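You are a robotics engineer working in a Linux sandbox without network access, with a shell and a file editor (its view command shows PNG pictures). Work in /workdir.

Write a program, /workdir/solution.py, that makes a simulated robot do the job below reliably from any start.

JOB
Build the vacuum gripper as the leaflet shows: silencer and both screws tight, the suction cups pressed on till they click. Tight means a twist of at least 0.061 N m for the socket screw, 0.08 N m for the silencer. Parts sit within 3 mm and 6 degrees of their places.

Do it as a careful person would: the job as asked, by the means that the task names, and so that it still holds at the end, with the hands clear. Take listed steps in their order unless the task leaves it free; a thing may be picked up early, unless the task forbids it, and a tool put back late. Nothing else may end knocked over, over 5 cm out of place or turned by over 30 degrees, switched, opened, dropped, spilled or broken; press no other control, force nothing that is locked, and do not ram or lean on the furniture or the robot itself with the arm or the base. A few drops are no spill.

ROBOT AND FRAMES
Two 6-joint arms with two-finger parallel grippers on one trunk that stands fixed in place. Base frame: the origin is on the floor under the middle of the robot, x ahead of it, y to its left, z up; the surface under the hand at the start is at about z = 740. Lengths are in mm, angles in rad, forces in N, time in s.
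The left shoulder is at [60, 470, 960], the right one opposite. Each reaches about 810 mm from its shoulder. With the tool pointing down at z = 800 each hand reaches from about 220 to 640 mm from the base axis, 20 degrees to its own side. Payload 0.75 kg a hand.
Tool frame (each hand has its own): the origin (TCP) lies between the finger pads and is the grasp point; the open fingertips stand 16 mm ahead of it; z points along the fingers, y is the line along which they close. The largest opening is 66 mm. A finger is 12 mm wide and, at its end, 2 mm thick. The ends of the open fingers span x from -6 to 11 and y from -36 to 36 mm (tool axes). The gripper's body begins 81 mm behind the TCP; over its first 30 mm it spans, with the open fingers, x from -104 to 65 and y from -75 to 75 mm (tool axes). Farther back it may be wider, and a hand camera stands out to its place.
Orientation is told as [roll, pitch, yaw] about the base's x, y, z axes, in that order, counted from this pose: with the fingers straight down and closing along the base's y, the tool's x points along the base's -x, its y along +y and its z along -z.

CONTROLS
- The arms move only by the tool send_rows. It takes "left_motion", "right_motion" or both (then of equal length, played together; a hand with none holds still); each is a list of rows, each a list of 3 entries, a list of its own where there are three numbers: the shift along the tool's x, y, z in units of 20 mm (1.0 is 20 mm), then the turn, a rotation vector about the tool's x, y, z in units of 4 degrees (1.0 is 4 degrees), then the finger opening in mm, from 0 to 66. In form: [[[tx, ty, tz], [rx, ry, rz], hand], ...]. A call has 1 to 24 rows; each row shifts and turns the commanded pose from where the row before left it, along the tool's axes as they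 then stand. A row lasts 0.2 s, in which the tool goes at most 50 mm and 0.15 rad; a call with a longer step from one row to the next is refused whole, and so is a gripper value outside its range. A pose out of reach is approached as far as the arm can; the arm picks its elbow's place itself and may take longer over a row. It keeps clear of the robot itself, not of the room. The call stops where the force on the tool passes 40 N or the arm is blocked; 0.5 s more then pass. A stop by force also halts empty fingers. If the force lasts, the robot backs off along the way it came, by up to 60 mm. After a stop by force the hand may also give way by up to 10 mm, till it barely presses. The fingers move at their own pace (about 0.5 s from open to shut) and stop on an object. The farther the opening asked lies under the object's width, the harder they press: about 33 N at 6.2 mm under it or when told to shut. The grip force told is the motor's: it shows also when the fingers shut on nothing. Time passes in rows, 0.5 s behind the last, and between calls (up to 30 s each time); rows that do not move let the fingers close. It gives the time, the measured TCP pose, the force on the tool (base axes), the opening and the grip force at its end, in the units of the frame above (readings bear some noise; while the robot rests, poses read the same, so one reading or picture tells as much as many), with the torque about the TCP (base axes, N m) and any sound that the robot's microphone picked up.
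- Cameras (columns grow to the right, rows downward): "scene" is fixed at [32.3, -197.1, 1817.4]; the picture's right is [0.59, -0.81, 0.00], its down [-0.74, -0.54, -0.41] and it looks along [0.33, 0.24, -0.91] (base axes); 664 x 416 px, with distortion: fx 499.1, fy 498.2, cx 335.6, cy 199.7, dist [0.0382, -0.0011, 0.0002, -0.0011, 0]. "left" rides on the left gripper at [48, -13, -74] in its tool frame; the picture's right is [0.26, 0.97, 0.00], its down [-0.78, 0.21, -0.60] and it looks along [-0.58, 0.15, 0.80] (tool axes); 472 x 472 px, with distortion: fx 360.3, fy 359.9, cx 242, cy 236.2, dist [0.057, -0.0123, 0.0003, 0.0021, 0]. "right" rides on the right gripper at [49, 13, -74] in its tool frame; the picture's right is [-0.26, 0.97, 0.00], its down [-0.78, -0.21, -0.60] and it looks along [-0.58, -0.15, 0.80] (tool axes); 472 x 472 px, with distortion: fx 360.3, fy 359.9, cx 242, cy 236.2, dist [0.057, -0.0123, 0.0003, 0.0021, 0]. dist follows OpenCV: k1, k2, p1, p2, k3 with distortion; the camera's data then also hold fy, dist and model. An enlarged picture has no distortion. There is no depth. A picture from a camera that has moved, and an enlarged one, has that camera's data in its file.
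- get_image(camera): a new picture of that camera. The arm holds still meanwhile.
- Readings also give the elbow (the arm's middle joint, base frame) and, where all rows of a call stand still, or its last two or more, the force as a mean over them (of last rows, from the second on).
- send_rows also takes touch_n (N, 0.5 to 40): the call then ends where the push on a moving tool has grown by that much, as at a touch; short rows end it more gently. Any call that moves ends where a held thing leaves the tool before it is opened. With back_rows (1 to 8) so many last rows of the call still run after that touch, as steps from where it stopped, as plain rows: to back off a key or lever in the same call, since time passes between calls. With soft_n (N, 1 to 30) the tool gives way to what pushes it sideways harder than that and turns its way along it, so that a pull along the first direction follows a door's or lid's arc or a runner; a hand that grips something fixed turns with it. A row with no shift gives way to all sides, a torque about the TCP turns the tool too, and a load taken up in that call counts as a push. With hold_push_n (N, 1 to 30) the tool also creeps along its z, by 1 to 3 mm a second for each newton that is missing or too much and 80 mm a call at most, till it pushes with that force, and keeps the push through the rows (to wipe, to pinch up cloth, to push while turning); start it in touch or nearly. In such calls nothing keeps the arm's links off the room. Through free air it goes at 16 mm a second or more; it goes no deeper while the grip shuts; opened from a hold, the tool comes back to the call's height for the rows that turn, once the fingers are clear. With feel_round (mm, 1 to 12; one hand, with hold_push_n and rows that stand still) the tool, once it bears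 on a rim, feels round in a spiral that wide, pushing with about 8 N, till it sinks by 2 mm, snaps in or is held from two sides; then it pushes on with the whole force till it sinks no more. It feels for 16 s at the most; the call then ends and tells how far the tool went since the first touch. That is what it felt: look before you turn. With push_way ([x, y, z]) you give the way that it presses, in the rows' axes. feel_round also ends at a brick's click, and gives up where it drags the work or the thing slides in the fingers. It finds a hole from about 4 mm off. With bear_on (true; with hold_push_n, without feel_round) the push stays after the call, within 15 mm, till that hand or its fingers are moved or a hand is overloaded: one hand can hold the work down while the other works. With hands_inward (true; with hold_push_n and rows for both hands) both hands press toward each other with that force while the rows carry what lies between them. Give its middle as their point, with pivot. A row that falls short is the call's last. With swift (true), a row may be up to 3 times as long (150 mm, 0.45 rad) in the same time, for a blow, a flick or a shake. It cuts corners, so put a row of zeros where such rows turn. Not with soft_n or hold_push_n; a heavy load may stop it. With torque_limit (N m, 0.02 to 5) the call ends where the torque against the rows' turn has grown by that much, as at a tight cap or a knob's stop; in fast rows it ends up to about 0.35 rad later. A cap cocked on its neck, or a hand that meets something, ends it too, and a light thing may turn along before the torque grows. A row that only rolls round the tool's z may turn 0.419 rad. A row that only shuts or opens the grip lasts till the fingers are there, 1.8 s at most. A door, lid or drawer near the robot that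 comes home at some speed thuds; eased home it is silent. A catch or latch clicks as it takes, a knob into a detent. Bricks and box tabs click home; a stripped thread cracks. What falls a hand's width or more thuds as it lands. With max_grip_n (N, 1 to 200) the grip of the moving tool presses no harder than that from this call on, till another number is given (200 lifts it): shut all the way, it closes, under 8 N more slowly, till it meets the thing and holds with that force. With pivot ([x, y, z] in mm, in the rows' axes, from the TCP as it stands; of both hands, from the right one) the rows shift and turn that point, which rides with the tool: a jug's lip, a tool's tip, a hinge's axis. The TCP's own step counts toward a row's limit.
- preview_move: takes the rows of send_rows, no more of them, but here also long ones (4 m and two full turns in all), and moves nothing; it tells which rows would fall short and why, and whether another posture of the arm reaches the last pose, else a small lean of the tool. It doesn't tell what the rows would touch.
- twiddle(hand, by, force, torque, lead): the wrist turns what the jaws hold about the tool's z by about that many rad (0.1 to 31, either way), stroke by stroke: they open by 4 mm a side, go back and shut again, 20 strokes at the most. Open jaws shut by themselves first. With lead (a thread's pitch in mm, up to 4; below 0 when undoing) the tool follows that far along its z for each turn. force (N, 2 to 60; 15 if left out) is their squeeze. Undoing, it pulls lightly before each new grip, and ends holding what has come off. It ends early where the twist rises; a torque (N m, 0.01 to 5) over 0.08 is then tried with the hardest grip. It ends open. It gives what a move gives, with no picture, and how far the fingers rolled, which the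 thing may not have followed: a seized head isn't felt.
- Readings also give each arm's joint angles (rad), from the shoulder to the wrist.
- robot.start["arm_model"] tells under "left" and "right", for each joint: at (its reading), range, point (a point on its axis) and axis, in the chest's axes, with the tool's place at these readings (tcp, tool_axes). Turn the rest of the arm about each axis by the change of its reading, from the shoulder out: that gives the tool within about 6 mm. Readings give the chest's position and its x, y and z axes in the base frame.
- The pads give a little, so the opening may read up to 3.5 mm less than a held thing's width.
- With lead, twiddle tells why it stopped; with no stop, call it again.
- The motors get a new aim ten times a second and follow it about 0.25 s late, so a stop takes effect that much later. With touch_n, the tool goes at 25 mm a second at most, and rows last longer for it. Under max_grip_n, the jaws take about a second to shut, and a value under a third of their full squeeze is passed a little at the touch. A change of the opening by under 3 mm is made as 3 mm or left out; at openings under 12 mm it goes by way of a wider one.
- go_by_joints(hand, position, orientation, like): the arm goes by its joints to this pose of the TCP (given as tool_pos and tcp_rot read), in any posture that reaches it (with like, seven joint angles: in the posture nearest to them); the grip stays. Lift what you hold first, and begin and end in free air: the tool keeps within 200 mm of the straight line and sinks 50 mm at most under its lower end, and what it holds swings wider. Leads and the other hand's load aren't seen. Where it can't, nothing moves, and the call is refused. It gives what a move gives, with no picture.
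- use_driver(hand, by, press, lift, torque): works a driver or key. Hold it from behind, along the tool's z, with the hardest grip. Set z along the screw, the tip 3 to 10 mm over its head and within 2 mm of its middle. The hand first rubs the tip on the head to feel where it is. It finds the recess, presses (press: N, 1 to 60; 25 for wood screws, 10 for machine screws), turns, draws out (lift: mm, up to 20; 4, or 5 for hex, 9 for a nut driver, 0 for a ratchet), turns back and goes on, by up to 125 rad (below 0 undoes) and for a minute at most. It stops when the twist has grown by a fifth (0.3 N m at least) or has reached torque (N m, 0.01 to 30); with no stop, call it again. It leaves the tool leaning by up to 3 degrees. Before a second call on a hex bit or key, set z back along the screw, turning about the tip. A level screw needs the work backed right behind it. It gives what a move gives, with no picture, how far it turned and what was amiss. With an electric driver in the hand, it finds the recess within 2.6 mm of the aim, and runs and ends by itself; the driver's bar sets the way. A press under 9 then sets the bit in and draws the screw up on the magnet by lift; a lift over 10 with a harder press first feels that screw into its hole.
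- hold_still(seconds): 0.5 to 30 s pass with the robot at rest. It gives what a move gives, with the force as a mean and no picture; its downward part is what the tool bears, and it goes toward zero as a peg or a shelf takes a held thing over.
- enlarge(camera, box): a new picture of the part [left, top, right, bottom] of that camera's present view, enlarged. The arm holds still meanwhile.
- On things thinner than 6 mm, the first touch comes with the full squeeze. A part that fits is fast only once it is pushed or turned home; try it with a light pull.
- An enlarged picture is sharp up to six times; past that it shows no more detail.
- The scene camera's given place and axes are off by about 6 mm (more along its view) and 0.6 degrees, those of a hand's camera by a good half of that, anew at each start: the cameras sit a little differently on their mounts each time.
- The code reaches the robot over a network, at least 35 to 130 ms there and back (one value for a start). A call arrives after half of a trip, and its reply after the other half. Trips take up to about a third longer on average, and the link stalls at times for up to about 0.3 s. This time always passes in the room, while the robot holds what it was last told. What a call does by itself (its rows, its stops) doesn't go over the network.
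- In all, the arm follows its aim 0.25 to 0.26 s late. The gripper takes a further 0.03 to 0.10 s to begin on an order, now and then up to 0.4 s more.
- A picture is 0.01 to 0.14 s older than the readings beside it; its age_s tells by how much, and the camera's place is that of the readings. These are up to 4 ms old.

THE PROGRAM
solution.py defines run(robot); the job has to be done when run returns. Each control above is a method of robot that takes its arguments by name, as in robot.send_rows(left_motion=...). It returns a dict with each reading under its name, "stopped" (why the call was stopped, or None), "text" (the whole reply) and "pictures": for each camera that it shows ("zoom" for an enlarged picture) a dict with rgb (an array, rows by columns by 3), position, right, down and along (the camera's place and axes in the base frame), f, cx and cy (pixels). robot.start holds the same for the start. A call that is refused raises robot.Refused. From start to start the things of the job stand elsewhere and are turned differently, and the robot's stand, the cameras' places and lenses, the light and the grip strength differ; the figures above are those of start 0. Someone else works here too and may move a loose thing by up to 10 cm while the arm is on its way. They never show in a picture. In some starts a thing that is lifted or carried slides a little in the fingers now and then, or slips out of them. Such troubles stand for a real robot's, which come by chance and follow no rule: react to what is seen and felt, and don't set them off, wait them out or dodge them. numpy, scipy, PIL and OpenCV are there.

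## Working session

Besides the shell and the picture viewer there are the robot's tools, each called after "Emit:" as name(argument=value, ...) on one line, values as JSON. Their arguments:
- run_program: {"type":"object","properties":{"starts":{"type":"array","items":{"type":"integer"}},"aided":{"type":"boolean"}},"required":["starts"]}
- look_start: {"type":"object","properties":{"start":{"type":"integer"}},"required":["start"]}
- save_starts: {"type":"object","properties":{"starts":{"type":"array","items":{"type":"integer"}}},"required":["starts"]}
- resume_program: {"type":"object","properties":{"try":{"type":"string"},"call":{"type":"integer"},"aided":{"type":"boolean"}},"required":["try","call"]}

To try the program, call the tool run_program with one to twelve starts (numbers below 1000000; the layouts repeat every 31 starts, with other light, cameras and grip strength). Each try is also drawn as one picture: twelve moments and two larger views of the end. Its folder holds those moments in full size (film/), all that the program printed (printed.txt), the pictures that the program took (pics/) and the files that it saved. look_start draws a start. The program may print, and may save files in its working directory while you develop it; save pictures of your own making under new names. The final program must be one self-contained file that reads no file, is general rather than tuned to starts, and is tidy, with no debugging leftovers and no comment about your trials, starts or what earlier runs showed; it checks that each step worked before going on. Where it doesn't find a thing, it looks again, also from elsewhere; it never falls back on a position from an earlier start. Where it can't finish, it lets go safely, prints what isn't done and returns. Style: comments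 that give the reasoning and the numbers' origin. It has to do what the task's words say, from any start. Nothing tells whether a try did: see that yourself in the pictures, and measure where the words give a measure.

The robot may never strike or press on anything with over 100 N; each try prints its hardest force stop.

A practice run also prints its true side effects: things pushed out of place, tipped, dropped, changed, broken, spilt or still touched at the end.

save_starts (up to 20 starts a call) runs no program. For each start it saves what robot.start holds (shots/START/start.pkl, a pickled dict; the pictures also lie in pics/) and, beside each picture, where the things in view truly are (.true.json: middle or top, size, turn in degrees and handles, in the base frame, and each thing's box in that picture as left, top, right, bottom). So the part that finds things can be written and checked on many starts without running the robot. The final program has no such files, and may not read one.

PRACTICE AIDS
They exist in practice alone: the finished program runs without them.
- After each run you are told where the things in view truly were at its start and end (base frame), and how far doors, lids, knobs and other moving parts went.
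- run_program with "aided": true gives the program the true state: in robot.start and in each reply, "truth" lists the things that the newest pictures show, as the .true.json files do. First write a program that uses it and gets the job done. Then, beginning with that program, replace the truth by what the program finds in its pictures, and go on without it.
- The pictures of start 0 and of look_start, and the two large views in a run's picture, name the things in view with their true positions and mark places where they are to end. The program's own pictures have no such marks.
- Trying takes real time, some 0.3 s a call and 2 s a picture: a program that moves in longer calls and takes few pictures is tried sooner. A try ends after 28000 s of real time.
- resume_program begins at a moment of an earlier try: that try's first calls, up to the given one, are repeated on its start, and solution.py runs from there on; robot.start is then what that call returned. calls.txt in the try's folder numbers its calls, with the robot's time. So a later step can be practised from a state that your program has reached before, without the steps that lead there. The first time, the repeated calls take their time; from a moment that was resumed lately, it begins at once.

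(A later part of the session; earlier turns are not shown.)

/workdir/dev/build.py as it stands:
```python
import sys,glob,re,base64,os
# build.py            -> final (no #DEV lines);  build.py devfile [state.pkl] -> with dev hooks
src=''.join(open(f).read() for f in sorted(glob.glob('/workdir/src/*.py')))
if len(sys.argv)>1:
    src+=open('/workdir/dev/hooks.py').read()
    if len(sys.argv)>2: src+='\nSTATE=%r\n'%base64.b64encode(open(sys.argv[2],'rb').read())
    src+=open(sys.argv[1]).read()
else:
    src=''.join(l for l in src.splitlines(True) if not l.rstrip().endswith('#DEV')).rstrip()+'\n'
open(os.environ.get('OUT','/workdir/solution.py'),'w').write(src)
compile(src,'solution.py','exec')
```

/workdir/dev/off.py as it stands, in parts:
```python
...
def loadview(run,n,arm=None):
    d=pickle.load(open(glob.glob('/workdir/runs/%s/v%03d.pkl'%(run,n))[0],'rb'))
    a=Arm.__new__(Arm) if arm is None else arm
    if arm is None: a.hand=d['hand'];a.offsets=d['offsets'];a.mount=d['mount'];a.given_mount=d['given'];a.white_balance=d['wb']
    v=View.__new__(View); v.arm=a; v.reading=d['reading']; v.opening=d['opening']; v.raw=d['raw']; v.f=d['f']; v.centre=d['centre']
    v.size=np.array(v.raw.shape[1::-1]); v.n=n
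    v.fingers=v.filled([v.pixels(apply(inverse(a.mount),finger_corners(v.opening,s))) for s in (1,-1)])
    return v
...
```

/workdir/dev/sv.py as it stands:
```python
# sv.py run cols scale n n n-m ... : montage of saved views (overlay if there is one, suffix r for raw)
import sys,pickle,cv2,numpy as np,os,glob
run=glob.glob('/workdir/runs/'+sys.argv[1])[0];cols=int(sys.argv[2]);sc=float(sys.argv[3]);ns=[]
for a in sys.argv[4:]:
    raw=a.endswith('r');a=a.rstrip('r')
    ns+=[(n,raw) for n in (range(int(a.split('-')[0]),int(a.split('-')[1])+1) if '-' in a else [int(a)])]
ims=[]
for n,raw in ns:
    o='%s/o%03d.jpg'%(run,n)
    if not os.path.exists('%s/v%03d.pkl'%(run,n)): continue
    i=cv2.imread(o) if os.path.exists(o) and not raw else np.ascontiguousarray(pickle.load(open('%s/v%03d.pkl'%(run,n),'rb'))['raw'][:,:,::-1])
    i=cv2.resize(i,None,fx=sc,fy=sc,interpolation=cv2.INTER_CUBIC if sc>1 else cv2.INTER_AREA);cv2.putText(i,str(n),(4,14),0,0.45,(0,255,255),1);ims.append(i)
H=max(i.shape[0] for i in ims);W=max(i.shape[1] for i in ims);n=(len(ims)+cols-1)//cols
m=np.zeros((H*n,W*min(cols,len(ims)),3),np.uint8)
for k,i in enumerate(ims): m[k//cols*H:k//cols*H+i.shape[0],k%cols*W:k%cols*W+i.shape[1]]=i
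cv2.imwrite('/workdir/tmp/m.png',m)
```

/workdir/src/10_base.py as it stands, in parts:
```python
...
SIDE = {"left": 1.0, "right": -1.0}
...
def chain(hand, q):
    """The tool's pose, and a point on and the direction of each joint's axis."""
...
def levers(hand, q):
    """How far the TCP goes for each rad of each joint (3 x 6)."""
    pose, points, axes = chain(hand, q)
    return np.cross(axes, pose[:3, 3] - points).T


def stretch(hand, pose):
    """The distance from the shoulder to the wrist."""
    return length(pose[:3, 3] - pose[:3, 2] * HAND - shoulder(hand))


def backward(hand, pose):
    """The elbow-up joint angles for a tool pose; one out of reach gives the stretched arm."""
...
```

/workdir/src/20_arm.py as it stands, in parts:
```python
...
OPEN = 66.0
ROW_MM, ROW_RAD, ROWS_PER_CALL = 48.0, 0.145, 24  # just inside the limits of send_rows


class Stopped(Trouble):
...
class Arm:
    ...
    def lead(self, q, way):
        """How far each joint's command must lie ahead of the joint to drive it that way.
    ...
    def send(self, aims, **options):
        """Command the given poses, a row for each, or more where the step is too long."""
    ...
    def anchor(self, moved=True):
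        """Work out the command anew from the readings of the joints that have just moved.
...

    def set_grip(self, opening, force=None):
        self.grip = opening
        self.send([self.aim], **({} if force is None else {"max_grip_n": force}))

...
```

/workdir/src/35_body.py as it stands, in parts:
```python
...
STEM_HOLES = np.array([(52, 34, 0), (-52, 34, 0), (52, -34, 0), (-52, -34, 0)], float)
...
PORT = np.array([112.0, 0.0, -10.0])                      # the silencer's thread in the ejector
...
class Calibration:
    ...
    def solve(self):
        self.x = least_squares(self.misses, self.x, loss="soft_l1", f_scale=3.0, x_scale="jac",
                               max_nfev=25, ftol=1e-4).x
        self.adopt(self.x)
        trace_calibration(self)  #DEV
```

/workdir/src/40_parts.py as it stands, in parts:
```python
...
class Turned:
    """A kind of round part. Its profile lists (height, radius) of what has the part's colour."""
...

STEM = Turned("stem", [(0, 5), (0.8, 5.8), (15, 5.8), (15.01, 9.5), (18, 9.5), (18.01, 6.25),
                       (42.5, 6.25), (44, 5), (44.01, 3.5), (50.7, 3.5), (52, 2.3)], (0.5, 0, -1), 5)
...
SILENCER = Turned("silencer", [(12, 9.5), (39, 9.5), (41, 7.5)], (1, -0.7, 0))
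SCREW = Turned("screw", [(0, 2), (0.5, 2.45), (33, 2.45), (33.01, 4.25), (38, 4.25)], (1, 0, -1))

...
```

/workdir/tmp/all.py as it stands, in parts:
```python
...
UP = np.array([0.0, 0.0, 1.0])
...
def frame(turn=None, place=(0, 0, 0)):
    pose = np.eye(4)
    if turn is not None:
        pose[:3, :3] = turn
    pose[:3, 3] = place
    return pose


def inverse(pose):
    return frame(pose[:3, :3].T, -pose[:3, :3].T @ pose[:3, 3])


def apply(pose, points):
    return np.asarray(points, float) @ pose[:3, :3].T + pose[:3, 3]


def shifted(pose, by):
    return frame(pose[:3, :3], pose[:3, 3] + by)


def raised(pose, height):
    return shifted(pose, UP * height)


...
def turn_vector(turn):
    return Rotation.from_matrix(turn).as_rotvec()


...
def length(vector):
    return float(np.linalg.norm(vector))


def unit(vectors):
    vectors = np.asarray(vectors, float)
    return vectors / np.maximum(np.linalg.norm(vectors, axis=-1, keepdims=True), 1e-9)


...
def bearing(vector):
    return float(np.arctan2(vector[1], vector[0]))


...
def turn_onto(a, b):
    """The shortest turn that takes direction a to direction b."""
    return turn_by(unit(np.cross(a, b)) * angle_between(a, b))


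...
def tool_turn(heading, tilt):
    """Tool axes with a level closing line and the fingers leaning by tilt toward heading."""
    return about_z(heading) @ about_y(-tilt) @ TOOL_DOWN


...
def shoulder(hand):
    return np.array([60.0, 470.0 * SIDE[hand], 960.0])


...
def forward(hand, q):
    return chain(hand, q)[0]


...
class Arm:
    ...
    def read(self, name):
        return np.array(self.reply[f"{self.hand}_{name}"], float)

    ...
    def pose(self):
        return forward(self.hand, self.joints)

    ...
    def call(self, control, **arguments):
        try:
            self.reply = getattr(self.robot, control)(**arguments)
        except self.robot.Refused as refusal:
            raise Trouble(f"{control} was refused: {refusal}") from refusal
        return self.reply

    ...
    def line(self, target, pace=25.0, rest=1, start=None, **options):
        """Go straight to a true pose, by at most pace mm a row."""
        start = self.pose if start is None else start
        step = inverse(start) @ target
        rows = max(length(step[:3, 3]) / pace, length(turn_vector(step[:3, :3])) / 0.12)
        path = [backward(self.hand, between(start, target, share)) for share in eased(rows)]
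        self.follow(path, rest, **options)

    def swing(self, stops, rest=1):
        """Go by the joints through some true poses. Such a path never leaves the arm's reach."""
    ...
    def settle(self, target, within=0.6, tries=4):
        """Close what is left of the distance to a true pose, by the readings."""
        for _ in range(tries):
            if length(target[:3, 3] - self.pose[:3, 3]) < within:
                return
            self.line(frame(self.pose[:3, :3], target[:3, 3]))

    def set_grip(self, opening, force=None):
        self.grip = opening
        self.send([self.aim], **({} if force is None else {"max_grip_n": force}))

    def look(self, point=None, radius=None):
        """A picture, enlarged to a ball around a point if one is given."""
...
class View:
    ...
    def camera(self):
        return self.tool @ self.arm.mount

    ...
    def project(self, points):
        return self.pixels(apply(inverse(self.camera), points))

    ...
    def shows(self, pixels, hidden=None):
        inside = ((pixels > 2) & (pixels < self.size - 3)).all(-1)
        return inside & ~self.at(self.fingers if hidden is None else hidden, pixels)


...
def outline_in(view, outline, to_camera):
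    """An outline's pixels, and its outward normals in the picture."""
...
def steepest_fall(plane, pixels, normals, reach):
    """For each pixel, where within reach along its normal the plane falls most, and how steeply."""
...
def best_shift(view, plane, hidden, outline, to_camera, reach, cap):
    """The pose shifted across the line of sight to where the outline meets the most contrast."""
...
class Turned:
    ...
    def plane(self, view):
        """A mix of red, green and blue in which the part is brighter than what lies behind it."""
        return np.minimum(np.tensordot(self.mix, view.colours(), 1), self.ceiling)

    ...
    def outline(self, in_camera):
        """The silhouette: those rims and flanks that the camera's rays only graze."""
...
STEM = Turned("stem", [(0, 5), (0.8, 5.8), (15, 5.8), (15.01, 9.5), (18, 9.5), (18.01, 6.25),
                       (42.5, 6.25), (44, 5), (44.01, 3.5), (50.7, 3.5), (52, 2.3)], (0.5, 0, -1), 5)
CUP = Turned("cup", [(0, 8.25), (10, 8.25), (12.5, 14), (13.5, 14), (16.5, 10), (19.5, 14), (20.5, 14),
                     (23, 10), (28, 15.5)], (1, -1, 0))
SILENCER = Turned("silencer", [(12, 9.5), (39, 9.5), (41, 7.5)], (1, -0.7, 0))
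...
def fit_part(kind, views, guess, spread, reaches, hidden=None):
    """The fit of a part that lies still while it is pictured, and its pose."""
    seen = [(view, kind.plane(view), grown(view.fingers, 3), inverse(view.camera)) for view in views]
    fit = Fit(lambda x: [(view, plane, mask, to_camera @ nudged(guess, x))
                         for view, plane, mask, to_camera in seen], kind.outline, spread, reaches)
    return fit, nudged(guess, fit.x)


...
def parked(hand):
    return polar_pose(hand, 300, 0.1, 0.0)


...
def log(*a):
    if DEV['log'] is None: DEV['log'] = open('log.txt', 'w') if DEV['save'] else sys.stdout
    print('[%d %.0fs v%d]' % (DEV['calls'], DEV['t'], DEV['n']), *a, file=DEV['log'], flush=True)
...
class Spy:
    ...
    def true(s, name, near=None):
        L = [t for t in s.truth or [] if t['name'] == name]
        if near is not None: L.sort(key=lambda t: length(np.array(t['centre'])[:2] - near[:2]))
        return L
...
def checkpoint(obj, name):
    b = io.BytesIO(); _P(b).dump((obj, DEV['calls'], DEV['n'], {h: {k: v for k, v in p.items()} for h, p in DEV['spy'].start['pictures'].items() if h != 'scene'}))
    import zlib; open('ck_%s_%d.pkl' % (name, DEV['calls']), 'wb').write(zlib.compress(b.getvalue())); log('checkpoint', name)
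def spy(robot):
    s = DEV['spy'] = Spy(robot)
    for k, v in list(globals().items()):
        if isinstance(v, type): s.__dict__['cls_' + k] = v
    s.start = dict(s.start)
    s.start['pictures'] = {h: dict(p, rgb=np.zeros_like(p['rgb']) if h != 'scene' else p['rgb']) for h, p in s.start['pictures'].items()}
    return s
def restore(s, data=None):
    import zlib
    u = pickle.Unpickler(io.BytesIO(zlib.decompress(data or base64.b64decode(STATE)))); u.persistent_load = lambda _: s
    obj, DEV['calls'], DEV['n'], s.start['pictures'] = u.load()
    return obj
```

View /workdir/tmp/m.png

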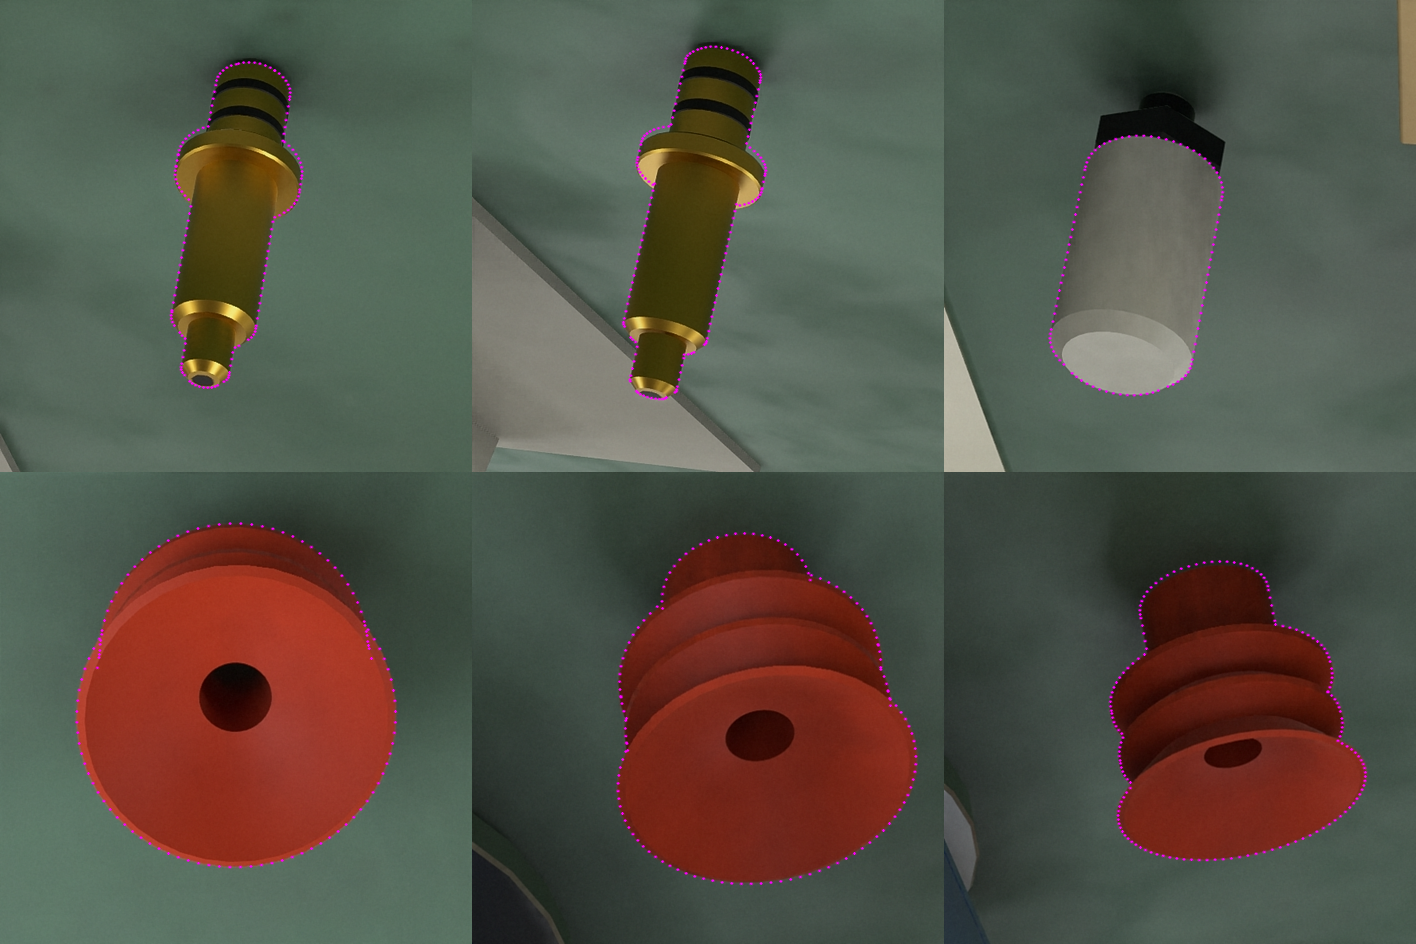

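```bash
cd /workdir && cat > dev/fitprof.py <<'EOF'
exec(open('/workdir/dev/off.py').read())
V={n:loadview('013*',n) for n in range(23,40)}
def sdist(prof,v,P,spots):
    # signed distance (mm) of pixel rays from the solid: min over the ray of 2D distance to the profile polygon
    C=inverse(inverse(v.camera)@P); eye=C[:3,3]; d=unit(np.c_[(spots-v.centre)/v.f,np.ones(len(spots))]@C[:3,:3].T)
    prof=np.array(prof); pts=np.concatenate([np.linspace(a,b,40 if abs(b[0]-a[0])>4 else 12) for a,b in zip(prof,prof[1:])])
    ang=np.linspace(0,2*np.pi,240,endpoint=False); 
    out=[]
    # support-style: for each circle, signed distance in the picture of the spot from the projected ellipse
    cir=np.stack([pts[:,1:]*np.cos(ang),pts[:,1:]*np.sin(ang),pts[:,:1]+0*ang],-1); px=v.project(apply(P,cir))
    e=np.roll(px,-1,1)-px; n=unit(e[...,::-1]*[1,-1]); n*=np.sign(((px-px.mean(1,keepdims=True))*n).sum(-1,keepdims=True)); o=(n*px).sum(-1)
    D=(np.einsum('sk,cak->sca',spots.astype(np.float32),n.astype(np.float32))-o.astype(np.float32)).max(2).min(1)
    return D*length(eye)/v.f
def go(kind,make,p0,items,sig):
    p=np.array(p0,float); poses=[frame(None,q) for _,q in items]; X=np.zeros((len(items),3))
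    for it in range(3):
        kind.profile=np.array(make(p)); S=[]
        for (n,_),P,x in zip(items,poses,X):
            v=V[n]; f,Q=fit_part(kind,[v],shifted(P,x),[3,3,3,.01,.01,1e-6],(2,1,.5))
            T=inverse(v.camera)@Q; px,nn=outline_in(v,kind.outline(T),T); sp,fall=steepest_fall(kind.plane(v),px,nn,4); S.append(sp[(fall>4)&v.shows(sp)])
        def res(y):
            pp=y[:len(p)];XX=y[len(p):].reshape(-1,3)
            return np.concatenate([sdist(make(pp),V[n],shifted(P,x),s)/.05 for (n,_),P,x,s in zip(items,poses,XX,S)]+[XX[:,2]/.15,(pp-p0)/sig])
        y=np.r_[p,X.ravel()]
        for k in range(3):
            r=res(y);J=np.array([(res(y+e*.02)-r)/.02 for e in np.eye(len(y))]).T;w=1/(1+(r/(20,4,2)[it])**2);w[-len(p)-len(X):]=1
            y-=np.linalg.solve(J.T*w@J,J.T*w@r)
        p=y[:len(p)];X=y[len(p):].reshape(-1,3)
    print(kind.name,p,'mad',np.median(abs(r))*.05);print(X+[q for _,q in items])
go(STEM,lambda p:[(0,p[0]),(p[1],p[2]),(p[3],p[2]),(p[3]+.01,p[4]),(p[5],p[4]),(p[5]+.01,p[6]),(p[7],p[6]),(p[8],5),(p[8]+.01,p[9]),(p[10],p[9]),(52,2.3)],[5,.8,5.8,15.5,9.5,18.5,6.25,42.5,44,3.5,50.7],[(n,(554.2,287.7,741.7)) for n in (23,24,25)],.3)
go(CUP,lambda p:[(0,p[0]),(9,p[0]),(p[1],p[2]),(p[3],p[2]),(17,10),(p[4],p[5]),(p[6],p[5]),(23.5,10),(p[7],p[8]),(28,p[9])],[8.4,12.5,14.3,13.5,19.5,14.3,20.5,27.5,15.8,15.8],[(33,(307.3,-135.3,741.2)),(34,(307.3,-135.3,741.2)),(31,(328.4,-470.3,741.2)),(32,(329,-469,741.2))],.3)
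go(SILENCER,lambda p:[(p[0],p[1]),(p[2],p[1]),(41,p[3])],[12,9.5,39,7.5],[(n,(246.8,48.2,740.6)) for n in (28,29,30)],.3)
EOF
time python3 dev/fitprof.py; grep -o '"name": "suction cup"[^}]*' shots/0/pics/*scene.true.json | head -2;  python3 - <<'EOF'
import json,glob
for t in json.load(open(glob.glob('/workdir/shots/0/pics/*scene*true.json')[0]))[:0]: print(t)
import pickle
for t in pickle.load(open('/workdir/runs/012_start0/truth.pkl','rb')): print(t)
EOF
```

```text
stem [ 4.76  0.93  5.86 16.04  9.52 18.61  6.22 42.69 43.92  3.51 50.69] mad 0.04472913146018982
[[554.17 287.56 741.63]
 [554.68 287.78 741.96]
 [553.61 287.41 741.44]]
cup [ 8.46 12.53 14.44 13.6  19.57 14.43 20.62 27.71 15.7  15.98] mad 0.019244505465030672
[[ 307.59 -133.6   740.35]
 [ 307.58 -133.19  740.93]
 [ 327.36 -470.22  741.59]
 [ 328.93 -468.82  741.62]]
silencer [12.4   9.5  38.99  7.5 ] mad 0.014285488426685334
[[246.52  48.27 740.42]
 [246.19  49.09 740.61]
 [246.1   48.74 740.76]]
"name": "suction cup", "centre": [299.0, 21.0, 754.0], "size": [31.0, 31.0, 28.0], "yaw": -154.0, "tilt": 0, "foot_top_z": [740.0, 768.0], "box": [316, 246, 331, 261]
"name": "suction cup", "centre": [307.0, -134.0, 754.0], "size": [31.0, 31.0, 28.0], "yaw": 48.0, "tilt": 0, "foot_top_z": [740.0, 768.0], "box": [376, 284, 391, 299]
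real	0m57.161s
user	0m57.695s
sys	0m1.180s
Traceback (most recent call last):
  File "<stdin>", line 2, in <module>
KeyError: slice(None, 0, None)
```

```bash
cd /workdir && python3 - <<'EOF'
s=open('src/40_parts.py').read()
a=s.index('STEM = Turned');b=s.index('SCREW = Turned')
s=s[:a]+'''STEM = Turned("stem", [(0, 4.8), (1, 5.85), (16, 5.85), (16.01, 9.5), (18.6, 9.5), (18.61, 6.25),
                       (42.7, 6.25), (44, 5), (44.01, 3.5), (50.7, 3.5), (52, 2.3)], (0.5, 0, -1), 5)
CUP = Turned("cup", [(0, 8.5), (9, 8.5), (12.5, 14.45), (13.6, 14.45), (17, 10), (19.5, 14.45),
                     (20.6, 14.45), (23.5, 10), (28, 16)], (1, -1, 0))
SILENCER = Turned("silencer", [(12.4, 9.5), (39, 9.5), (41, 7.5)], (1, -0.7, 0))
'''+s[b:]
open('src/40_parts.py','w').write(s)
EOF
cat > dev/xlib.py <<'EOF'
def tr(robot,name,near):
    L=robot.true(name,np.array(near,float)); return L and (L[0]['centre'],L[0]['tilt'],L[0]['yaw'])
def xloc(a,kind,p):
    v=a.look(np.array(p)+UP*kind.height/2,kind.height*.8)
    T=inverse(v.camera)@frame(None,p)
    T=best_shift(v,kind.plane(v),v.fingers,kind.outline(T),T,8,20)
    f,P=fit_part(kind,[v],v.camera@T,[3,3,1.5,.01,.01,1e-6],(3,2,1,.5)); log('loc',kind.name,P[:3,3],f.count,'%.2f'%f.share); return P
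def xpick(a,kind,p,h,tilt=0,x=0,dyaw=0,opening=40,force=200):
    p=np.array(p,float); Rt=tool_turn(bearing(p-shoulder(a.hand))+dyaw,tilt)
    G=lambda p: frame(Rt,p+UP*h-Rt[:,0]*x)
    a.grip=opening
    a.swing([raised(G(p),150),raised(G(p),60)]); 
    P=xloc(a,kind,p) if kind is not SCREW else frame(None,p)
    g=G(P[:3,3]); a.line(raised(g,kind.height-h+22)); a.settle(raised(g,kind.height-h+22)); a.line(g,pace=12); a.settle(g); log('at grasp',a.pose[:3,3]-g[:3,3])
    held=inverse(a.pose)@P; held[1,3]=0
    a.set_grip(0,force); log('grip',a.opening,a.read('gripper_force'))
    a.line(raised(a.pose,110),pace=20)
    return held
def xinhand(a,kind,held):
    v=a.look(apply(a.pose@held,(0,0,12)),24)
    T=inverse(a.mount)@held
    f,P=fit_part(kind,[v],a.pose@held,[2,2,2,.05,.05,1e-6],(3,2,1,.5,.3)); H=inverse(a.pose)@P
    log('inhand',held[:3,3],held[:3,2],'->',H[:3,3],H[:3,2],f.count,'%.2f'%f.share,np.sqrt(np.diag(f.covariance))*[1,1,1,57,57,0],'world mid',apply(P,(0,0,kind.height/2)))
    return H
def xover(a,held,p,dyaw=0):
    # tool pose with the held part upright at p
    u=held[:3,2]; tilt=np.arctan2(u[0],-u[2]) 
    R0=tool_turn(bearing(p-shoulder(a.hand))+dyaw,0); Rt=turn_onto(R0@u,UP)@R0
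    return frame(Rt,p-Rt@held[:3,3])
EOF
cat > tmp/x.py <<'EOF'
def run(robot):
    robot=spy(robot); c=restore(robot); L,R=c.arms; c.solve(); a=R
    held=xpick(a,SILENCER,(246,47,740),36)
    a.look()
    H=xinhand(a,SILENCER,held); log(tr(robot,'silencer',(0,0)))
    port=apply(c.body,PORT)
    a.swing([raised(xover(a,held,port),80)]); T=raised(xover(a,held,port),6); a.line(T); a.settle(T)
    xinhand(a,SILENCER,held); log(tr(robot,'silencer',(0,0)))
    checkpoint((c,held),'sil')
    robot.verbose=True
    for i in range(8):
        a.line(raised(T,-2*(i+1)),start=raised(T,-2*i),rest=2,free=False); log('foot',apply(a.pose,held[:3,3])-port)
    xinhand(a,SILENCER,held); log(tr(robot,'silencer',(0,0)))
    checkpoint((c,held),'sil2')
    for i in range(2):
        r=a.call('twiddle',hand=a.hand,by=25,force=30,torque=0.12,lead=1.0); log(r['text'][:600]); log('foot',apply(a.pose,held[:3,3])-port)
        a.look(port,40); log(tr(robot,'silencer',(0,0)))
    checkpoint((c,held),'sil3')
EOF
cat dev/xlib.py tmp/x.py > tmp/xx.py; python3 dev/build.py tmp/xx.py runs/012_start0/ck_cal_47.pkl
```

```text
(no output)
```

Emit:
resume_program(try="012_start0", call=47, aided=true)

```text
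start 0: the program ran to its end; ended at 221 s after 35 calls; force stops 0; side effects: none; picture: runs/014_start0/film.png
truly, at the start (base frame, mm): brass stem middle [553.0, 286.0, 766.0], turned -51.0 degrees; brass stem middle [224.0, 187.0, 766.0], turned 107.0 degrees; brass stem middle [360.0, 11.0, 766.0], turned 155.0 degrees; brass stem middle [336.0, 332.0, 766.0], turned -69.0 degrees; keeper middle [440.0, 98.0, 756.0], turned -90.0 degrees; suction cup middle [299.0, 21.0, 754.0], turned -154.0 degrees; suction cup middle [307.0, -134.0, 754.0], turned 48.0 degrees; suction cup middle [328.0, -470.0, 754.0], turned -114.0 degrees; silencer middle [245.0, 46.0, 761.0], turned -133.0 degrees; silencer block middle [270.0, -200.0, 747.0], turned -90.0 degrees; stem board middle [310.0, 170.0, 751.0], turned -90.0 degrees; leaflet middle [638.0, -12.0, 873.0], turned -98.0 degrees; peg board middle [310.0, -360.0, 747.0], turned -90.0 degrees; hex driver middle [479.0, -428.0, 807.0], turned -91.0 degrees; screw block middle [480.0, -389.0, 755.0], turned -91.0 degrees
truly, at the end (base frame, mm): brass stem middle [553.0, 286.0, 766.0], turned -51.0 degrees; brass stem middle [224.0, 187.0, 766.0], turned 107.0 degrees; brass stem middle [360.0, 11.0, 766.0], turned 155.0 degrees; brass stem middle [336.0, 332.0, 766.0], turned -69.0 degrees; keeper middle [440.0, 98.0, 756.0], turned -90.0 degrees; suction cup middle [299.0, 21.0, 754.0], turned -154.0 degrees; suction cup middle [307.0, -134.0, 754.0], turned 48.0 degrees; silencer middle [395.0, -212.0, 806.0], turned -155.0 degrees; silencer block middle [270.0, -200.0, 747.0], turned -90.0 degrees; peg board middle [310.0, -360.0, 747.0], turned -90.0 degrees; screw block middle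 [480.0, -389.0, 755.0], turned -91.0 degrees; hex driver middle [479.0, -428.0, 807.0], turned -91.0 degrees; leaflet middle [638.0, -12.0, 873.0], turned -98.0 degrees; stem board middle [310.0, 170.0, 751.0], turned -90.0 degrees
```

```bash
cd /workdir && cut -c1-330 runs/014_start0/log.txt; python3 dev/sv.py 014* 4 0.75 23-29
```

```text
[47 0s v22] calib body [395.92 -98.8 ] yaw -90.06 n 13 rms 1.00 tips [-1.15  1.6   0.18  0.62  0.07 -0.17]
[47 0s v22]     left [ 0.27 -0.04 -0.1  -1.12  0.16  0.73] [1.97 1.   1.25]
[47 0s v22]     right [-0.86 -0.12  0.14  2.42 -0.11  1.22] [1.87 0.09 2.57]
[49 73s v23] loc silencer [246.89  47.36 737.05] 79 0.99
[59 86s v23] at grasp [-0.03 -0.38  0.44]
[60 87s v23] grip 17.5 32.9
[63 90s v25] inhand [-0.49  0.   36.44] [ 0. -0. -1.] -> [ 0.47  1.31 35.21] [ 0.02 -0.09 -1.  ] 27 0.66 [0.24 0.16 1.1  1.24 0.62 0.  ] world mid [249.37  48.5  868.86]
[63 90s v25] ([248.0, 47.0, 871.0], 0, -133.0)
[69 98s v26] inhand [-0.49  0.   36.44] [ 0. -0. -1.] -> [ 0.89  1.45 35.26] [-0.01 -0.09 -1.  ] 28 0.68 [0.16 0.12 0.88 1.24 0.61 0.  ] world mid [ 394.87 -211.98  818.62]
[69 98s v26] ([394.0, -212.0, 818.0], 0, -165.0)
[69 98s v26] checkpoint sil
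[70 100s v26]   > send_ro r 4  [395.9, -211.3, 832.2] F [-4.0, -4.1, -0.2] Tz 0.02 w 17.5 33.3 
[70 100s v26] foot [-0.17 -0.21  4.93]
[71 101s v26]   > send_ro r 3  [396.6, -210.7, 830.7] F [-2.1, -1.6, 1.9] Tz -0.01 w 17.5 33.3 
[71 101s v26] foot [0.62 0.41 3.44]
[72 102s v26]   > send_ro r 4  [395.3, -210.7, 827.2] F [0.3, 0.7, 3.0] Tz 0.02 w 17.5 32.9 
[72 102s v26] foot [-0.74  0.28 -0.07]
[73 103s v26]   > send_ro r 4  [395.8, -210.7, 826.8] F [-3.4, -2.5, 2.4] Tz 0.01 w 17.5 33.2 
[73 103s v26] foot [-0.22  0.28 -0.47]
[74 105s v26]   > send_ro r 4  [396.6, -211.3, 824.1] F [2.0, 1.7, 8.9] Tz -0.04 w 17.5 32.6 
[74 105s v26] foot [ 0.81 -0.32 -3.17]
[75 106s v26]   > send_ro r 4  [396.7, -211.2, 824.0] F [-4.3, -5.2, 7.5] Tz 0.01 w 17.5 32.9 
[75 106s v26] foot [ 0.95 -0.27 -3.28]
[76 107s v26]   > send_ro r 3  [396.8, -211.2, 824.0] F [-5.3, -6.1, 10.2] Tz -0.01 w 17.5 33.1 
[76 107s v26] foot [ 1.05 -0.27 -3.28]
[77 109s v26]   > send_ro r 4  [396.8, -211.2, 823.9] F [0.6, -1.5, 18.5] Tz 0.02 w 17.5 32.7 
[77 109s v26] foot [ 1.15 -0.21 -3.38]
[78 109s v27] inhand [-0.49  0.   36.44] [ 0. -0. -1.] -> [ 0.9   1.43 35.25] [-0.01 -0.09 -1.  ] 28 0.68 [0.16 0.12 0.88 1.2  0.59 0.  ] world mid [ 396.08 -212.09  809.22]
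[78 109s v27] ([395.0, -212.0, 809.0], 0, -165.0)
[78 109s v27] checkpoint sil2
[79 170s v27]   > twiddle r 0 {'hand': 'right', 'by': 25, 'force': 30, 'torque': 0.12, 'lead': 1.0} [396.0, -211.9, 829.4] F [-0.3, -1.5, -0.5] Tz 0.02 w 28.5 0.1 {'fingers rolled': 8.901, 'strokes': 9}
[79 170s v27] time: 169.5
left_tool_pos: [359.7, 437.1, 1051.1]
left_tcp_rot: [-0.019, -0.002, -0.108]
left_contact_force: [0.6, -0.1, 0.0]
left_mean force: [0.35, 0.16, 0.24]
left_ft_torque: [-0.02, -0.02, -0.01]
left_grip_width: 65.9
left_gripper_force: 0.0
left_joint angles: [0.096, -0.19, 0.0, 1.812, 0.019, 1.52, -0.014]
left_elbow: [62.1, 470.1, 1265.9]
right_tool_pos: [396.0, -211.9, 829.4]
right_tcp_rot: [0.019, -0.04, -1.85]
right_contact_force: [-0.3, -1.5, -0.5]
right_mean force: [-0.93, -0.99, 0.07]
right_ft_torque: [0.11, -0.1, 0.02]
right_grip_width: 28.5
right_gripper_force: 0.1
right_joint an
[79 170s v27] foot [-1.1  -1.93  2.14]
[80 170s v28] ([395.0, -212.0, 807.0], 0, 46.0)
[81 221s v28]   > twiddle r 0 {'hand': 'right', 'by': 25, 'force': 30, 'torque': 0.12, 'lead': 1.0} [396.2, -211.5, 829.1] F [-0.5, -1.7, 0.0] Tz -0.01 w 28.3 0.1 {'stopped': 'the twist at the wrist rose to the torque asked for', 'fingers rolled': 9.704, 'strokes': 6}
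[81 221s v28] time: 221.0
left_tool_pos: [359.6, 437.1, 1051.4]
left_tcp_rot: [-0.019, -0.003, -0.108]
left_contact_force: [-0.9, 1.0, 0.3]
left_mean force: [0.23, -0.04, -0.12]
left_ft_torque: [-0.03, -0.01, 0.01]
left_grip_width: 65.9
left_gripper_force: 0.1
left_joint angles: [0.096, -0.192, 0.0, 1.812, 0.019, 1.52, -0.014]
left_elbow: [61.0, 470.1, 1265.9]
right_tool_pos: [396.2, -211.5, 829.1]
right_tcp_rot: [-0.042, 0.03, 0.783]
right_contact_force: [-0.5, -1.7, 0.0]
right_mean force: [-1.24, -0.92, -0.47]
right_ft_torque: [0.11, -0.07, -0.01]
right_grip_width: 28.3
right_gripper_force: 0.1
right_join
[81 221s v28] foot [-0.45 -1.04  1.78]
[82 221s v29] ([395.0, -212.0, 806.0], 0, -155.0)
[82 221s v29] checkpoint sil3
```

View /workdir/tmp/m.png

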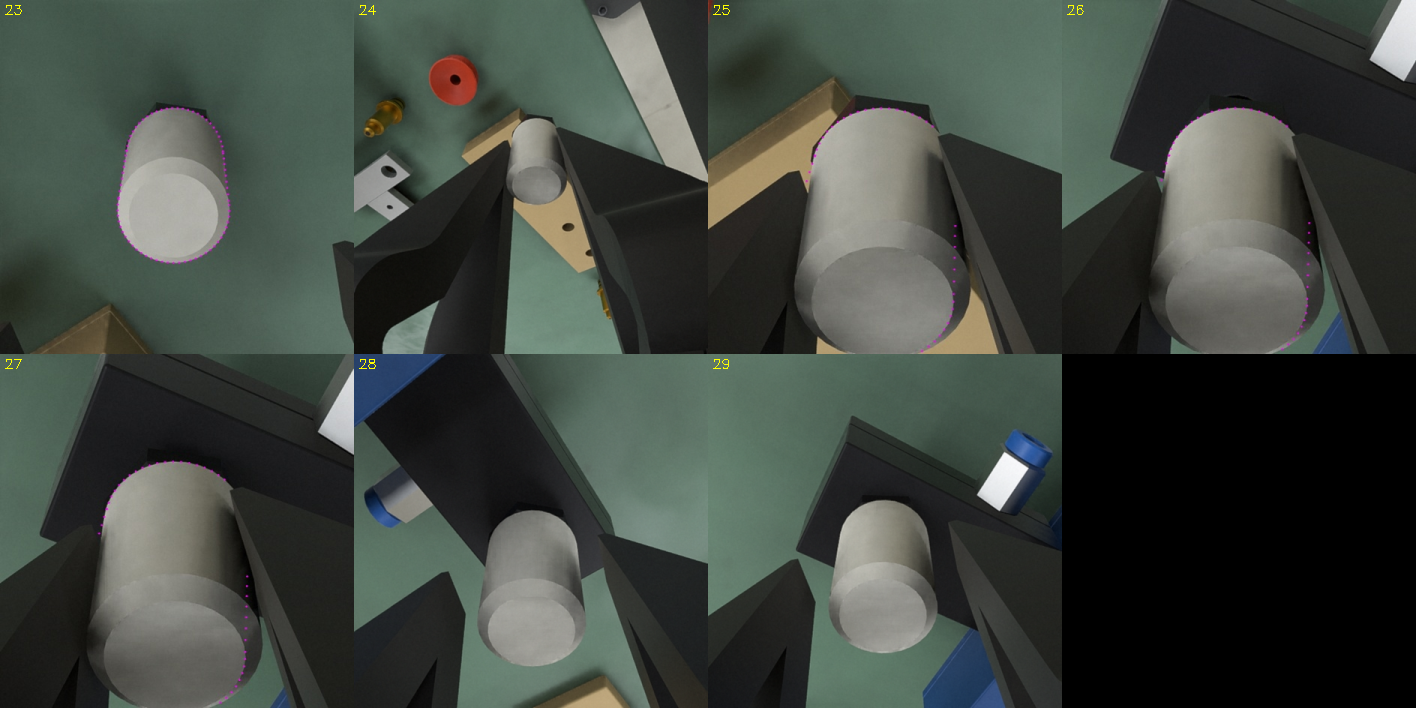

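```bash
cd /workdir; cat dev/x_fric.py; head -30 dev/anfric.py; ls runs/009* runs/010* runs/011*
```

```text
def run(robot):
    r=robot.start; log=[]; rng=np.random.default_rng(0)
    aim={h:frame(TOOL_DOWN,r[h+'_tool_pos']) for h in SIDE}
    def row(a,b):
        d=inverse(a)@b; return [list(d[:3,3]/20),list(np.degrees(turn_vector(d[:3,:3]))/4),66]
    def go(T,tag):
        n=max(max(length(T[h][:3,3]-aim[h][:3,3])/45,length(turn_vector((inverse(T[h])@aim[h])[:3,:3]))/.14) for h in SIDE); n=max(3,int(n)+1)
        kw={h+'_motion':[row(between(aim[h],T[h],i/n),between(aim[h],T[h],(i+1)/n)) for i in range(n)]+[row(T[h],T[h])] for h in SIDE}
        r=robot.send_rows(**kw); aim.update(T)
        log.append(dict(tag=tag,aim=dict(aim),r={k:v for k,v in r.items() if k not in('pictures','truth','text')}))
    for rad,z,tilt in ((300,950,0),(380,900,0),(460,900,0),(520,900,0),(560,900,0),(600,900,.5),(480,900,.5)):
        q={h:backward(h,frame(tool_turn(-SIDE[h]*.75,tilt),np.r_[(shoulder(h)+about_z(-SIDE[h]*.6)@[rad,0,0])[:2],z])) for h in SIDE}
        go({h:forward(h,q[h]) for h in SIDE},'go')
        for sg in (1,1,-1,-1,1,1,-1,-1):
            for h in SIDE: q[h]=q[h]+sg*np.array([-.03,-.07,.05,.04,.04,.04])
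            go({h:forward(h,q[h]) for h in SIDE},sg)
    pickle.dump(log,open('log.pkl','wb'))
    h='right'
    for z in (780,860):
      for rad in (585,590,594,598,602,606):
        T=frame(TOOL_DOWN,np.r_[(shoulder(h)+about_z(.3)@[rad,0,0])[:2],z])
        print(round(stretch(h,T)),robot.preview_move(right_motion=[row(aim[h],T)])['text'][58:82],end=';')
import glob,pickle
exec(open('src/10_base.py').read())
np.set_printoptions(precision=0,suppress=True,linewidth=220)
for f in sorted(glob.glob('runs/011*/log.pkl')):
    L=pickle.load(open(f,'rb'))
    for h in SIDE:
        print(f,h)
        for k in range(0,len(L),9):
            E=[];Q=[]
            for l in L[k+1:k+9]:
                r=l['r']; q=np.delete(r[h+'_joint angles'],2); E.append((backward(h,l['aim'][h])-q)*1000); Q.append(q)
            E=np.array(E); s=np.array([l['tag'] for l in L[k+1:k+9]]); a,b=E[s>0].mean(0),E[s<0].mean(0)
            p=chain(h,np.mean(Q,0))[1]
            print(' r_e %3d r_w %3d'%(length((p[2]-p[0])[:2]),length((p[3]-p[0])[:2])),'half',(a-b)/2*[-1,-1,1,1,1,1],'mid',(a+b)/2,'sd',(E[:4]-E[4:]).std(0)*7)
runs/009_start0:
calls.txt
film
film.png
pics
printed.txt
solution.py

runs/010_start8:
calls.txt
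f00.pkl
f00.png
f12.pkl
f12.png
f25.pkl
f25.png
f45.pkl
f45.png
f66.pkl
f66.png
film
film.png
g0.pkl
g0.png
g1.pkl
g1.png
g2.pkl
g2.png
pics
printed.txt
push.pkl
push.png
push2.pkl
push2.png
solution.py

runs/011_start15:
calls.txt
film
film.png
log.pkl
pics
printed.txt
solution.py

runs/011_start4:
calls.txt
film
film.png
log.pkl
pics
printed.txt
solution.py
```

```bash
cd /workdir && cat > dev/anstiff.py <<'EOF'
import glob,pickle
exec(open('src/10_base.py').read())
np.set_printoptions(precision=3,suppress=True,linewidth=220)
for f in sorted(glob.glob('runs/011*/log.pkl')):
    L=pickle.load(open(f,'rb'))
    for h in SIDE:
        E=[];T=[];G=[]
        for l in L:
            r=l['r']; q=np.delete(r[h+'_joint angles'],2)
            if stretch(h,l['aim'][h])>575: continue
            E.append(backward(h,l['aim'][h])-q)
            P,pts,ax=chain(h,q); T.append(levers(h,q).T@r[h+'_contact_force']+0); T[-1]=T[-1]/1000+ax@r[h+'_ft_torque']
            coms=[pts[2],pts[3],P[:3,3],P[:3,3]+100*P[:3,0]]
            G.append([[ax[j]@np.cross(c-pts[j],UP)/1000*(j<=(1,2,5,5)[i]) for i,c in enumerate(coms)] for j in range(6)])
        E,T,G=map(np.array,(E,T,G))
        for j in range(6):
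            A=np.c_[T[:,j],G[:,j]]; x=np.linalg.lstsq(A,E[:,j],rcond=1e-6)[0]; res=A@x-E[:,j]
            print(h,j,'K %.0f'%(-1/x[0]),'grav',x[1:],'res mrad %.1f'%(res.std()*1000),'tau mean %.2f sd %.2f'%(T[:,j].mean(),T[:,j].std()))
EOF
python3 dev/anstiff.py
```

```text
left 0 K 397 grav [0. 0. 0. 0.] res mrad 3.6 tau mean -0.01 sd 0.23
left 1 K -50 grav [ 0.13  -0.042  0.122 -0.116] res mrad 18.5 tau mean 0.15 sd 0.38
left 2 K 230 grav [ 0.    -0.245  0.571 -0.54 ] res mrad 4.1 tau mean -0.10 sd 1.73
left 3 K -121 grav [0.    0.    0.125 0.023] res mrad 3.2 tau mean 0.01 sd 0.09
left 4 K 842 grav [-0.     0.     0.211 -0.151] res mrad 4.2 tau mean -0.14 sd 1.29
left 5 K 16 grav [ 0.     0.    -0.     0.154] res mrad 4.3 tau mean -0.00 sd 0.03
right 0 K 171 grav [0. 0. 0. 0.] res mrad 3.6 tau mean -0.01 sd 0.22
right 1 K -38 grav [ 0.05  -0.002 -0.018  0.05 ] res mrad 16.4 tau mean 0.17 sd 0.41
right 2 K 249 grav [-0.    -0.131  0.27  -0.249] res mrad 3.5 tau mean -0.08 sd 1.75
right 3 K -355 grav [ 0.     0.    -0.707  0.591] res mrad 3.0 tau mean 0.02 sd 0.09
right 4 K 578 grav [ 0.     0.     0.219 -0.159] res mrad 3.3 tau mean -0.13 sd 1.28
right 5 K 30 grav [0.    0.    0.    0.884] res mrad 5.0 tau mean 0.00 sd 0.03
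left 0 K 134 grav [0. 0. 0. 0.] res mrad 3.2 tau mean -0.03 sd 0.20
left 1 K -74 grav [ 0.14  -0.023  0.096 -0.115] res mrad 19.9 tau mean 0.19 sd 0.36
left 2 K 225 grav [ 0.    -0.188  0.4   -0.361] res mrad 4.3 tau mean -0.11 sd 1.67
left 3 K -167 grav [-0.     0.    -0.414  0.333] res mrad 3.0 tau mean 0.00 sd 0.08
left 4 K 427 grav [-0.     0.     0.208 -0.155] res mrad 4.6 tau mean -0.17 sd 1.29
left 5 K 28 grav [ 0.     0.    -0.     0.619] res mrad 4.5 tau mean 0.00 sd 0.03
right 0 K 257 grav [0. 0. 0. 0.] res mrad 3.6 tau mean -0.03 sd 0.24
right 1 K -31 grav [ 0.008  0.036 -0.1    0.136] res mrad 13.2 tau mean 0.21 sd 0.41
right 2 K 228 grav [-0.    -0.219  0.486 -0.448] res mrad 4.2 tau mean 0.01 sd 1.88
right 3 K -144 grav [ 0.     0.    -0.156  0.255] res mrad 3.0 tau mean -0.00 sd 0.10
right 4 K 585 grav [-0.     0.     0.216 -0.162] res mrad 3.8 tau mean -0.09 sd 1.36
right 5 K 24 grav [0.   0.   0.   0.15] res mrad 3.8 tau mean -0.00 sd 0.03
```

```bash
cd /workdir && python3 - <<'EOF'
s=open('src/20_arm.py').read()
s=s.replace('''limits of send_rows
''','''limits of send_rows
STIFFNESS = np.array([43, 265, 227, 78, 37, 10.4]) * 1000  # of the joints, in N mm / rad
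''')
s=s.replace('''    def set_grip(self''','''    def press(self, pose, force, rows=3, rest=1, **options):
        """Hold a true pose against something, and bear down on it with a force (up, if below 0).

        Each joint is commanded as far past its place as its share of the force bends it. A command
        that merely lay deeper would also push sideways, most of all with a leaning hand.
        """
        q = backward(self.hand, pose)
        self.way = np.sign(np.round(backward(self.hand, raised(pose, -np.sign(force))) - q, 4))
        bend = -force * levers(self.hand, q)[2] / STIFFNESS
        start, q = backward(self.hand, self.aim), q - self.offsets
        end = q + self.lead(q, self.way) + bend
        aims = [forward(self.hand, start + (end - start) * (i + 1) / rows) for i in range(rows)]
        return self.send(aims + aims[-1:] * rest, **options)

    def set_grip(self''')
open('src/20_arm.py','w').write(s)
EOF
cat >> dev/xlib.py <<'EOF'
def xinsert(robot,a,kind,name,held,mouth,forces=(0,3,8,14,20,26,26),err=(0,0,0),dyaw=0,opening=34):
    T0=xover(a,held,mouth+err,dyaw)
    a.swing([raised(T0,70)]); T=raised(T0,5); a.line(T); a.settle(T); log('stretch',stretch(a.hand,T))
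    xinhand(a,kind,held); log('hover',apply(a.pose,held[:3,3])-mouth,tr(robot,name,mouth))
    robot.verbose=True
    for F in forces:
        d=min(apply(a.pose,held[:3,3])[2]-mouth[2],0)-2
        a.press(raised(T0,d),F+.01); log('F',F,'foot',apply(a.pose,held[:3,3])-mouth,'rot',np.degrees(turn_vector(T0[:3,:3].T@a.pose[:3,:3])))
    xinhand(a,kind,held); log(tr(robot,name,mouth))
    d=apply(a.pose,held[:3,3])[2]-mouth[2]
    a.press(raised(T0,d),0); log('relaxed',apply(a.pose,held[:3,3])-mouth)
    robot.verbose=False
    if opening:
        a.set_grip(opening); log('opened',apply(a.pose,held[:3,3])-mouth)
        a.line(raised(a.pose,70)); a.look(mouth+UP*15,40); log(tr(robot,name,mouth))
EOF
cat > tmp/x.py <<'EOF'
def run(robot):
    robot=spy(robot); c,_=restore(robot); L,R=c.arms
    R.anchor(); R.grip=30; R.line(raised(R.pose,90))
    H=sorted(apply(c.body,STEM_HOLES).tolist(),key=lambda p:(p[0]>395,p[1]>-100)); H=np.array(H); log(H)
    held=xpick(R,STEM,(361,11,740.5),42,x=2,opening=36)
    xinsert(robot,R,STEM,'brass stem',held,H[2]); R.swing([parked('right')])
    checkpoint(c,'s1')
    held=xpick(L,STEM,(554,287.5,740.5),42,tilt=.4,x=2,opening=36)
    xinsert(robot,L,STEM,'brass stem',held,H[3])
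    checkpoint(c,'s2')
    held=xpick(L,STEM,(337,333.5,740.5),40,tilt=.75,x=2,opening=36)
    xinsert(robot,L,STEM,'brass stem',held,H[0])
    checkpoint(c,'s3')
    held=xpick(L,STEM,(225,188.5,740.5),42,tilt=.2,x=2,opening=36)
    xinsert(robot,L,STEM,'brass stem',held,H[1],err=(2,0,0))
    checkpoint(c,'s4')
EOF
cat dev/xlib.py tmp/x.py > tmp/xx.py; python3 dev/build.py tmp/xx.py runs/014_start0/ck_sil3_82.pkl
```

```text
(no output)
```

Emit:
resume_program(try="014_start0", call=82, aided=true)

```text
start 0: the program crashed; ended at 404 s after 126 calls; force stops 1, the hardest at 43 N; side effects: none; picture: runs/015_start0/film.png
truly, at the start (base frame, mm): brass stem middle [553.0, 286.0, 766.0], turned -51.0 degrees; brass stem middle [224.0, 187.0, 766.0], turned 107.0 degrees; brass stem middle [360.0, 11.0, 766.0], turned 155.0 degrees; brass stem middle [336.0, 332.0, 766.0], turned -69.0 degrees; keeper middle [440.0, 98.0, 756.0], turned -90.0 degrees; suction cup middle [299.0, 21.0, 754.0], turned -154.0 degrees; suction cup middle [307.0, -134.0, 754.0], turned 48.0 degrees; suction cup middle [328.0, -470.0, 754.0], turned -114.0 degrees; silencer middle [245.0, 46.0, 761.0], turned -133.0 degrees; silencer block middle [270.0, -200.0, 747.0], turned -90.0 degrees; stem board middle [310.0, 170.0, 751.0], turned -90.0 degrees; leaflet middle [638.0, -12.0, 873.0], turned -98.0 degrees; peg board middle [310.0, -360.0, 747.0], turned -90.0 degrees; hex driver middle [479.0, -428.0, 807.0], turned -91.0 degrees; screw block middle [480.0, -389.0, 755.0], turned -91.0 degrees
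truly, at the end (base frame, mm): brass stem middle [224.0, 187.0, 766.0], turned 107.0 degrees; brass stem middle [429.0, -152.0, 812.0], turned 140.0 degrees; brass stem middle [361.0, -152.0, 812.0], turned -101.0 degrees; keeper middle [440.0, 98.0, 756.0], turned -90.0 degrees; suction cup middle [299.0, 21.0, 754.0], turned -154.0 degrees; suction cup middle [307.0, -134.0, 754.0], turned 48.0 degrees; suction cup middle [328.0, -470.0, 754.0], turned -114.0 degrees; suction cup middle [231.0, -468.0, 754.0], turned 166.0 degrees; socket screw middle [480.0, -344.0, 763.0], turned -91.0 degrees; socket screw middle [480.0, -377.0, 763.0], turned -91.0 degrees; silencer middle [395.0, -212.0, 806.0], turned -155.0 degrees; silencer block middle [270.0, -200.0, 747.0], turned -90.0 degrees; stem board middle [310.0, 170.0, 751.0], turned -90.0 degrees; hex driver middle [479.0, -428.0, 807.0], turned -91.0 degrees; leaflet middle [638.0, -12.0, 873.0], turned -98.0 degrees; peg board middle [310.0, -360.0, 747.0], turned -90.0 degrees
Traceback (most recent call last):
  File "solution.py", line 952, in run
    xinsert(robot,L,STEM,'brass stem',held,H[1],err=(2,0,0))
    ~~~~~~~^^^^^^^^^^^^^^^^^^^^^^^^^^^^^^^^^^^^^^^^^^^^^^^^^
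  File "solution.py", line 930, in xinsert
    a.press(raised(T0,d),F+.01); log('F',F,'foot',apply(a.pose,held[:3,3])-mouth,'rot',np.degrees(turn_vector(T0[:3,:3].T@a.pose[:3,:3])))
    ~~~~~~~^^^^^^^^^^^^^^^^^^^^
  File "solution.py", line 325, in press
    return self.send(aims + aims[-1:] * rest, **options)
           ~~~~~~~~~^^^^^^^^^^^^^^^^^^^^^^^^^^^^^^^^^^^^
  File "solution.py", line 255, in send
    raise Stopped(self.reply["stopped"])
<run_path>.Stopped: stopped in row 4 (left hand): the force on the tool passed its limit at 43 N (the readings are from after the stop); the commanded pose is now the measured one
```

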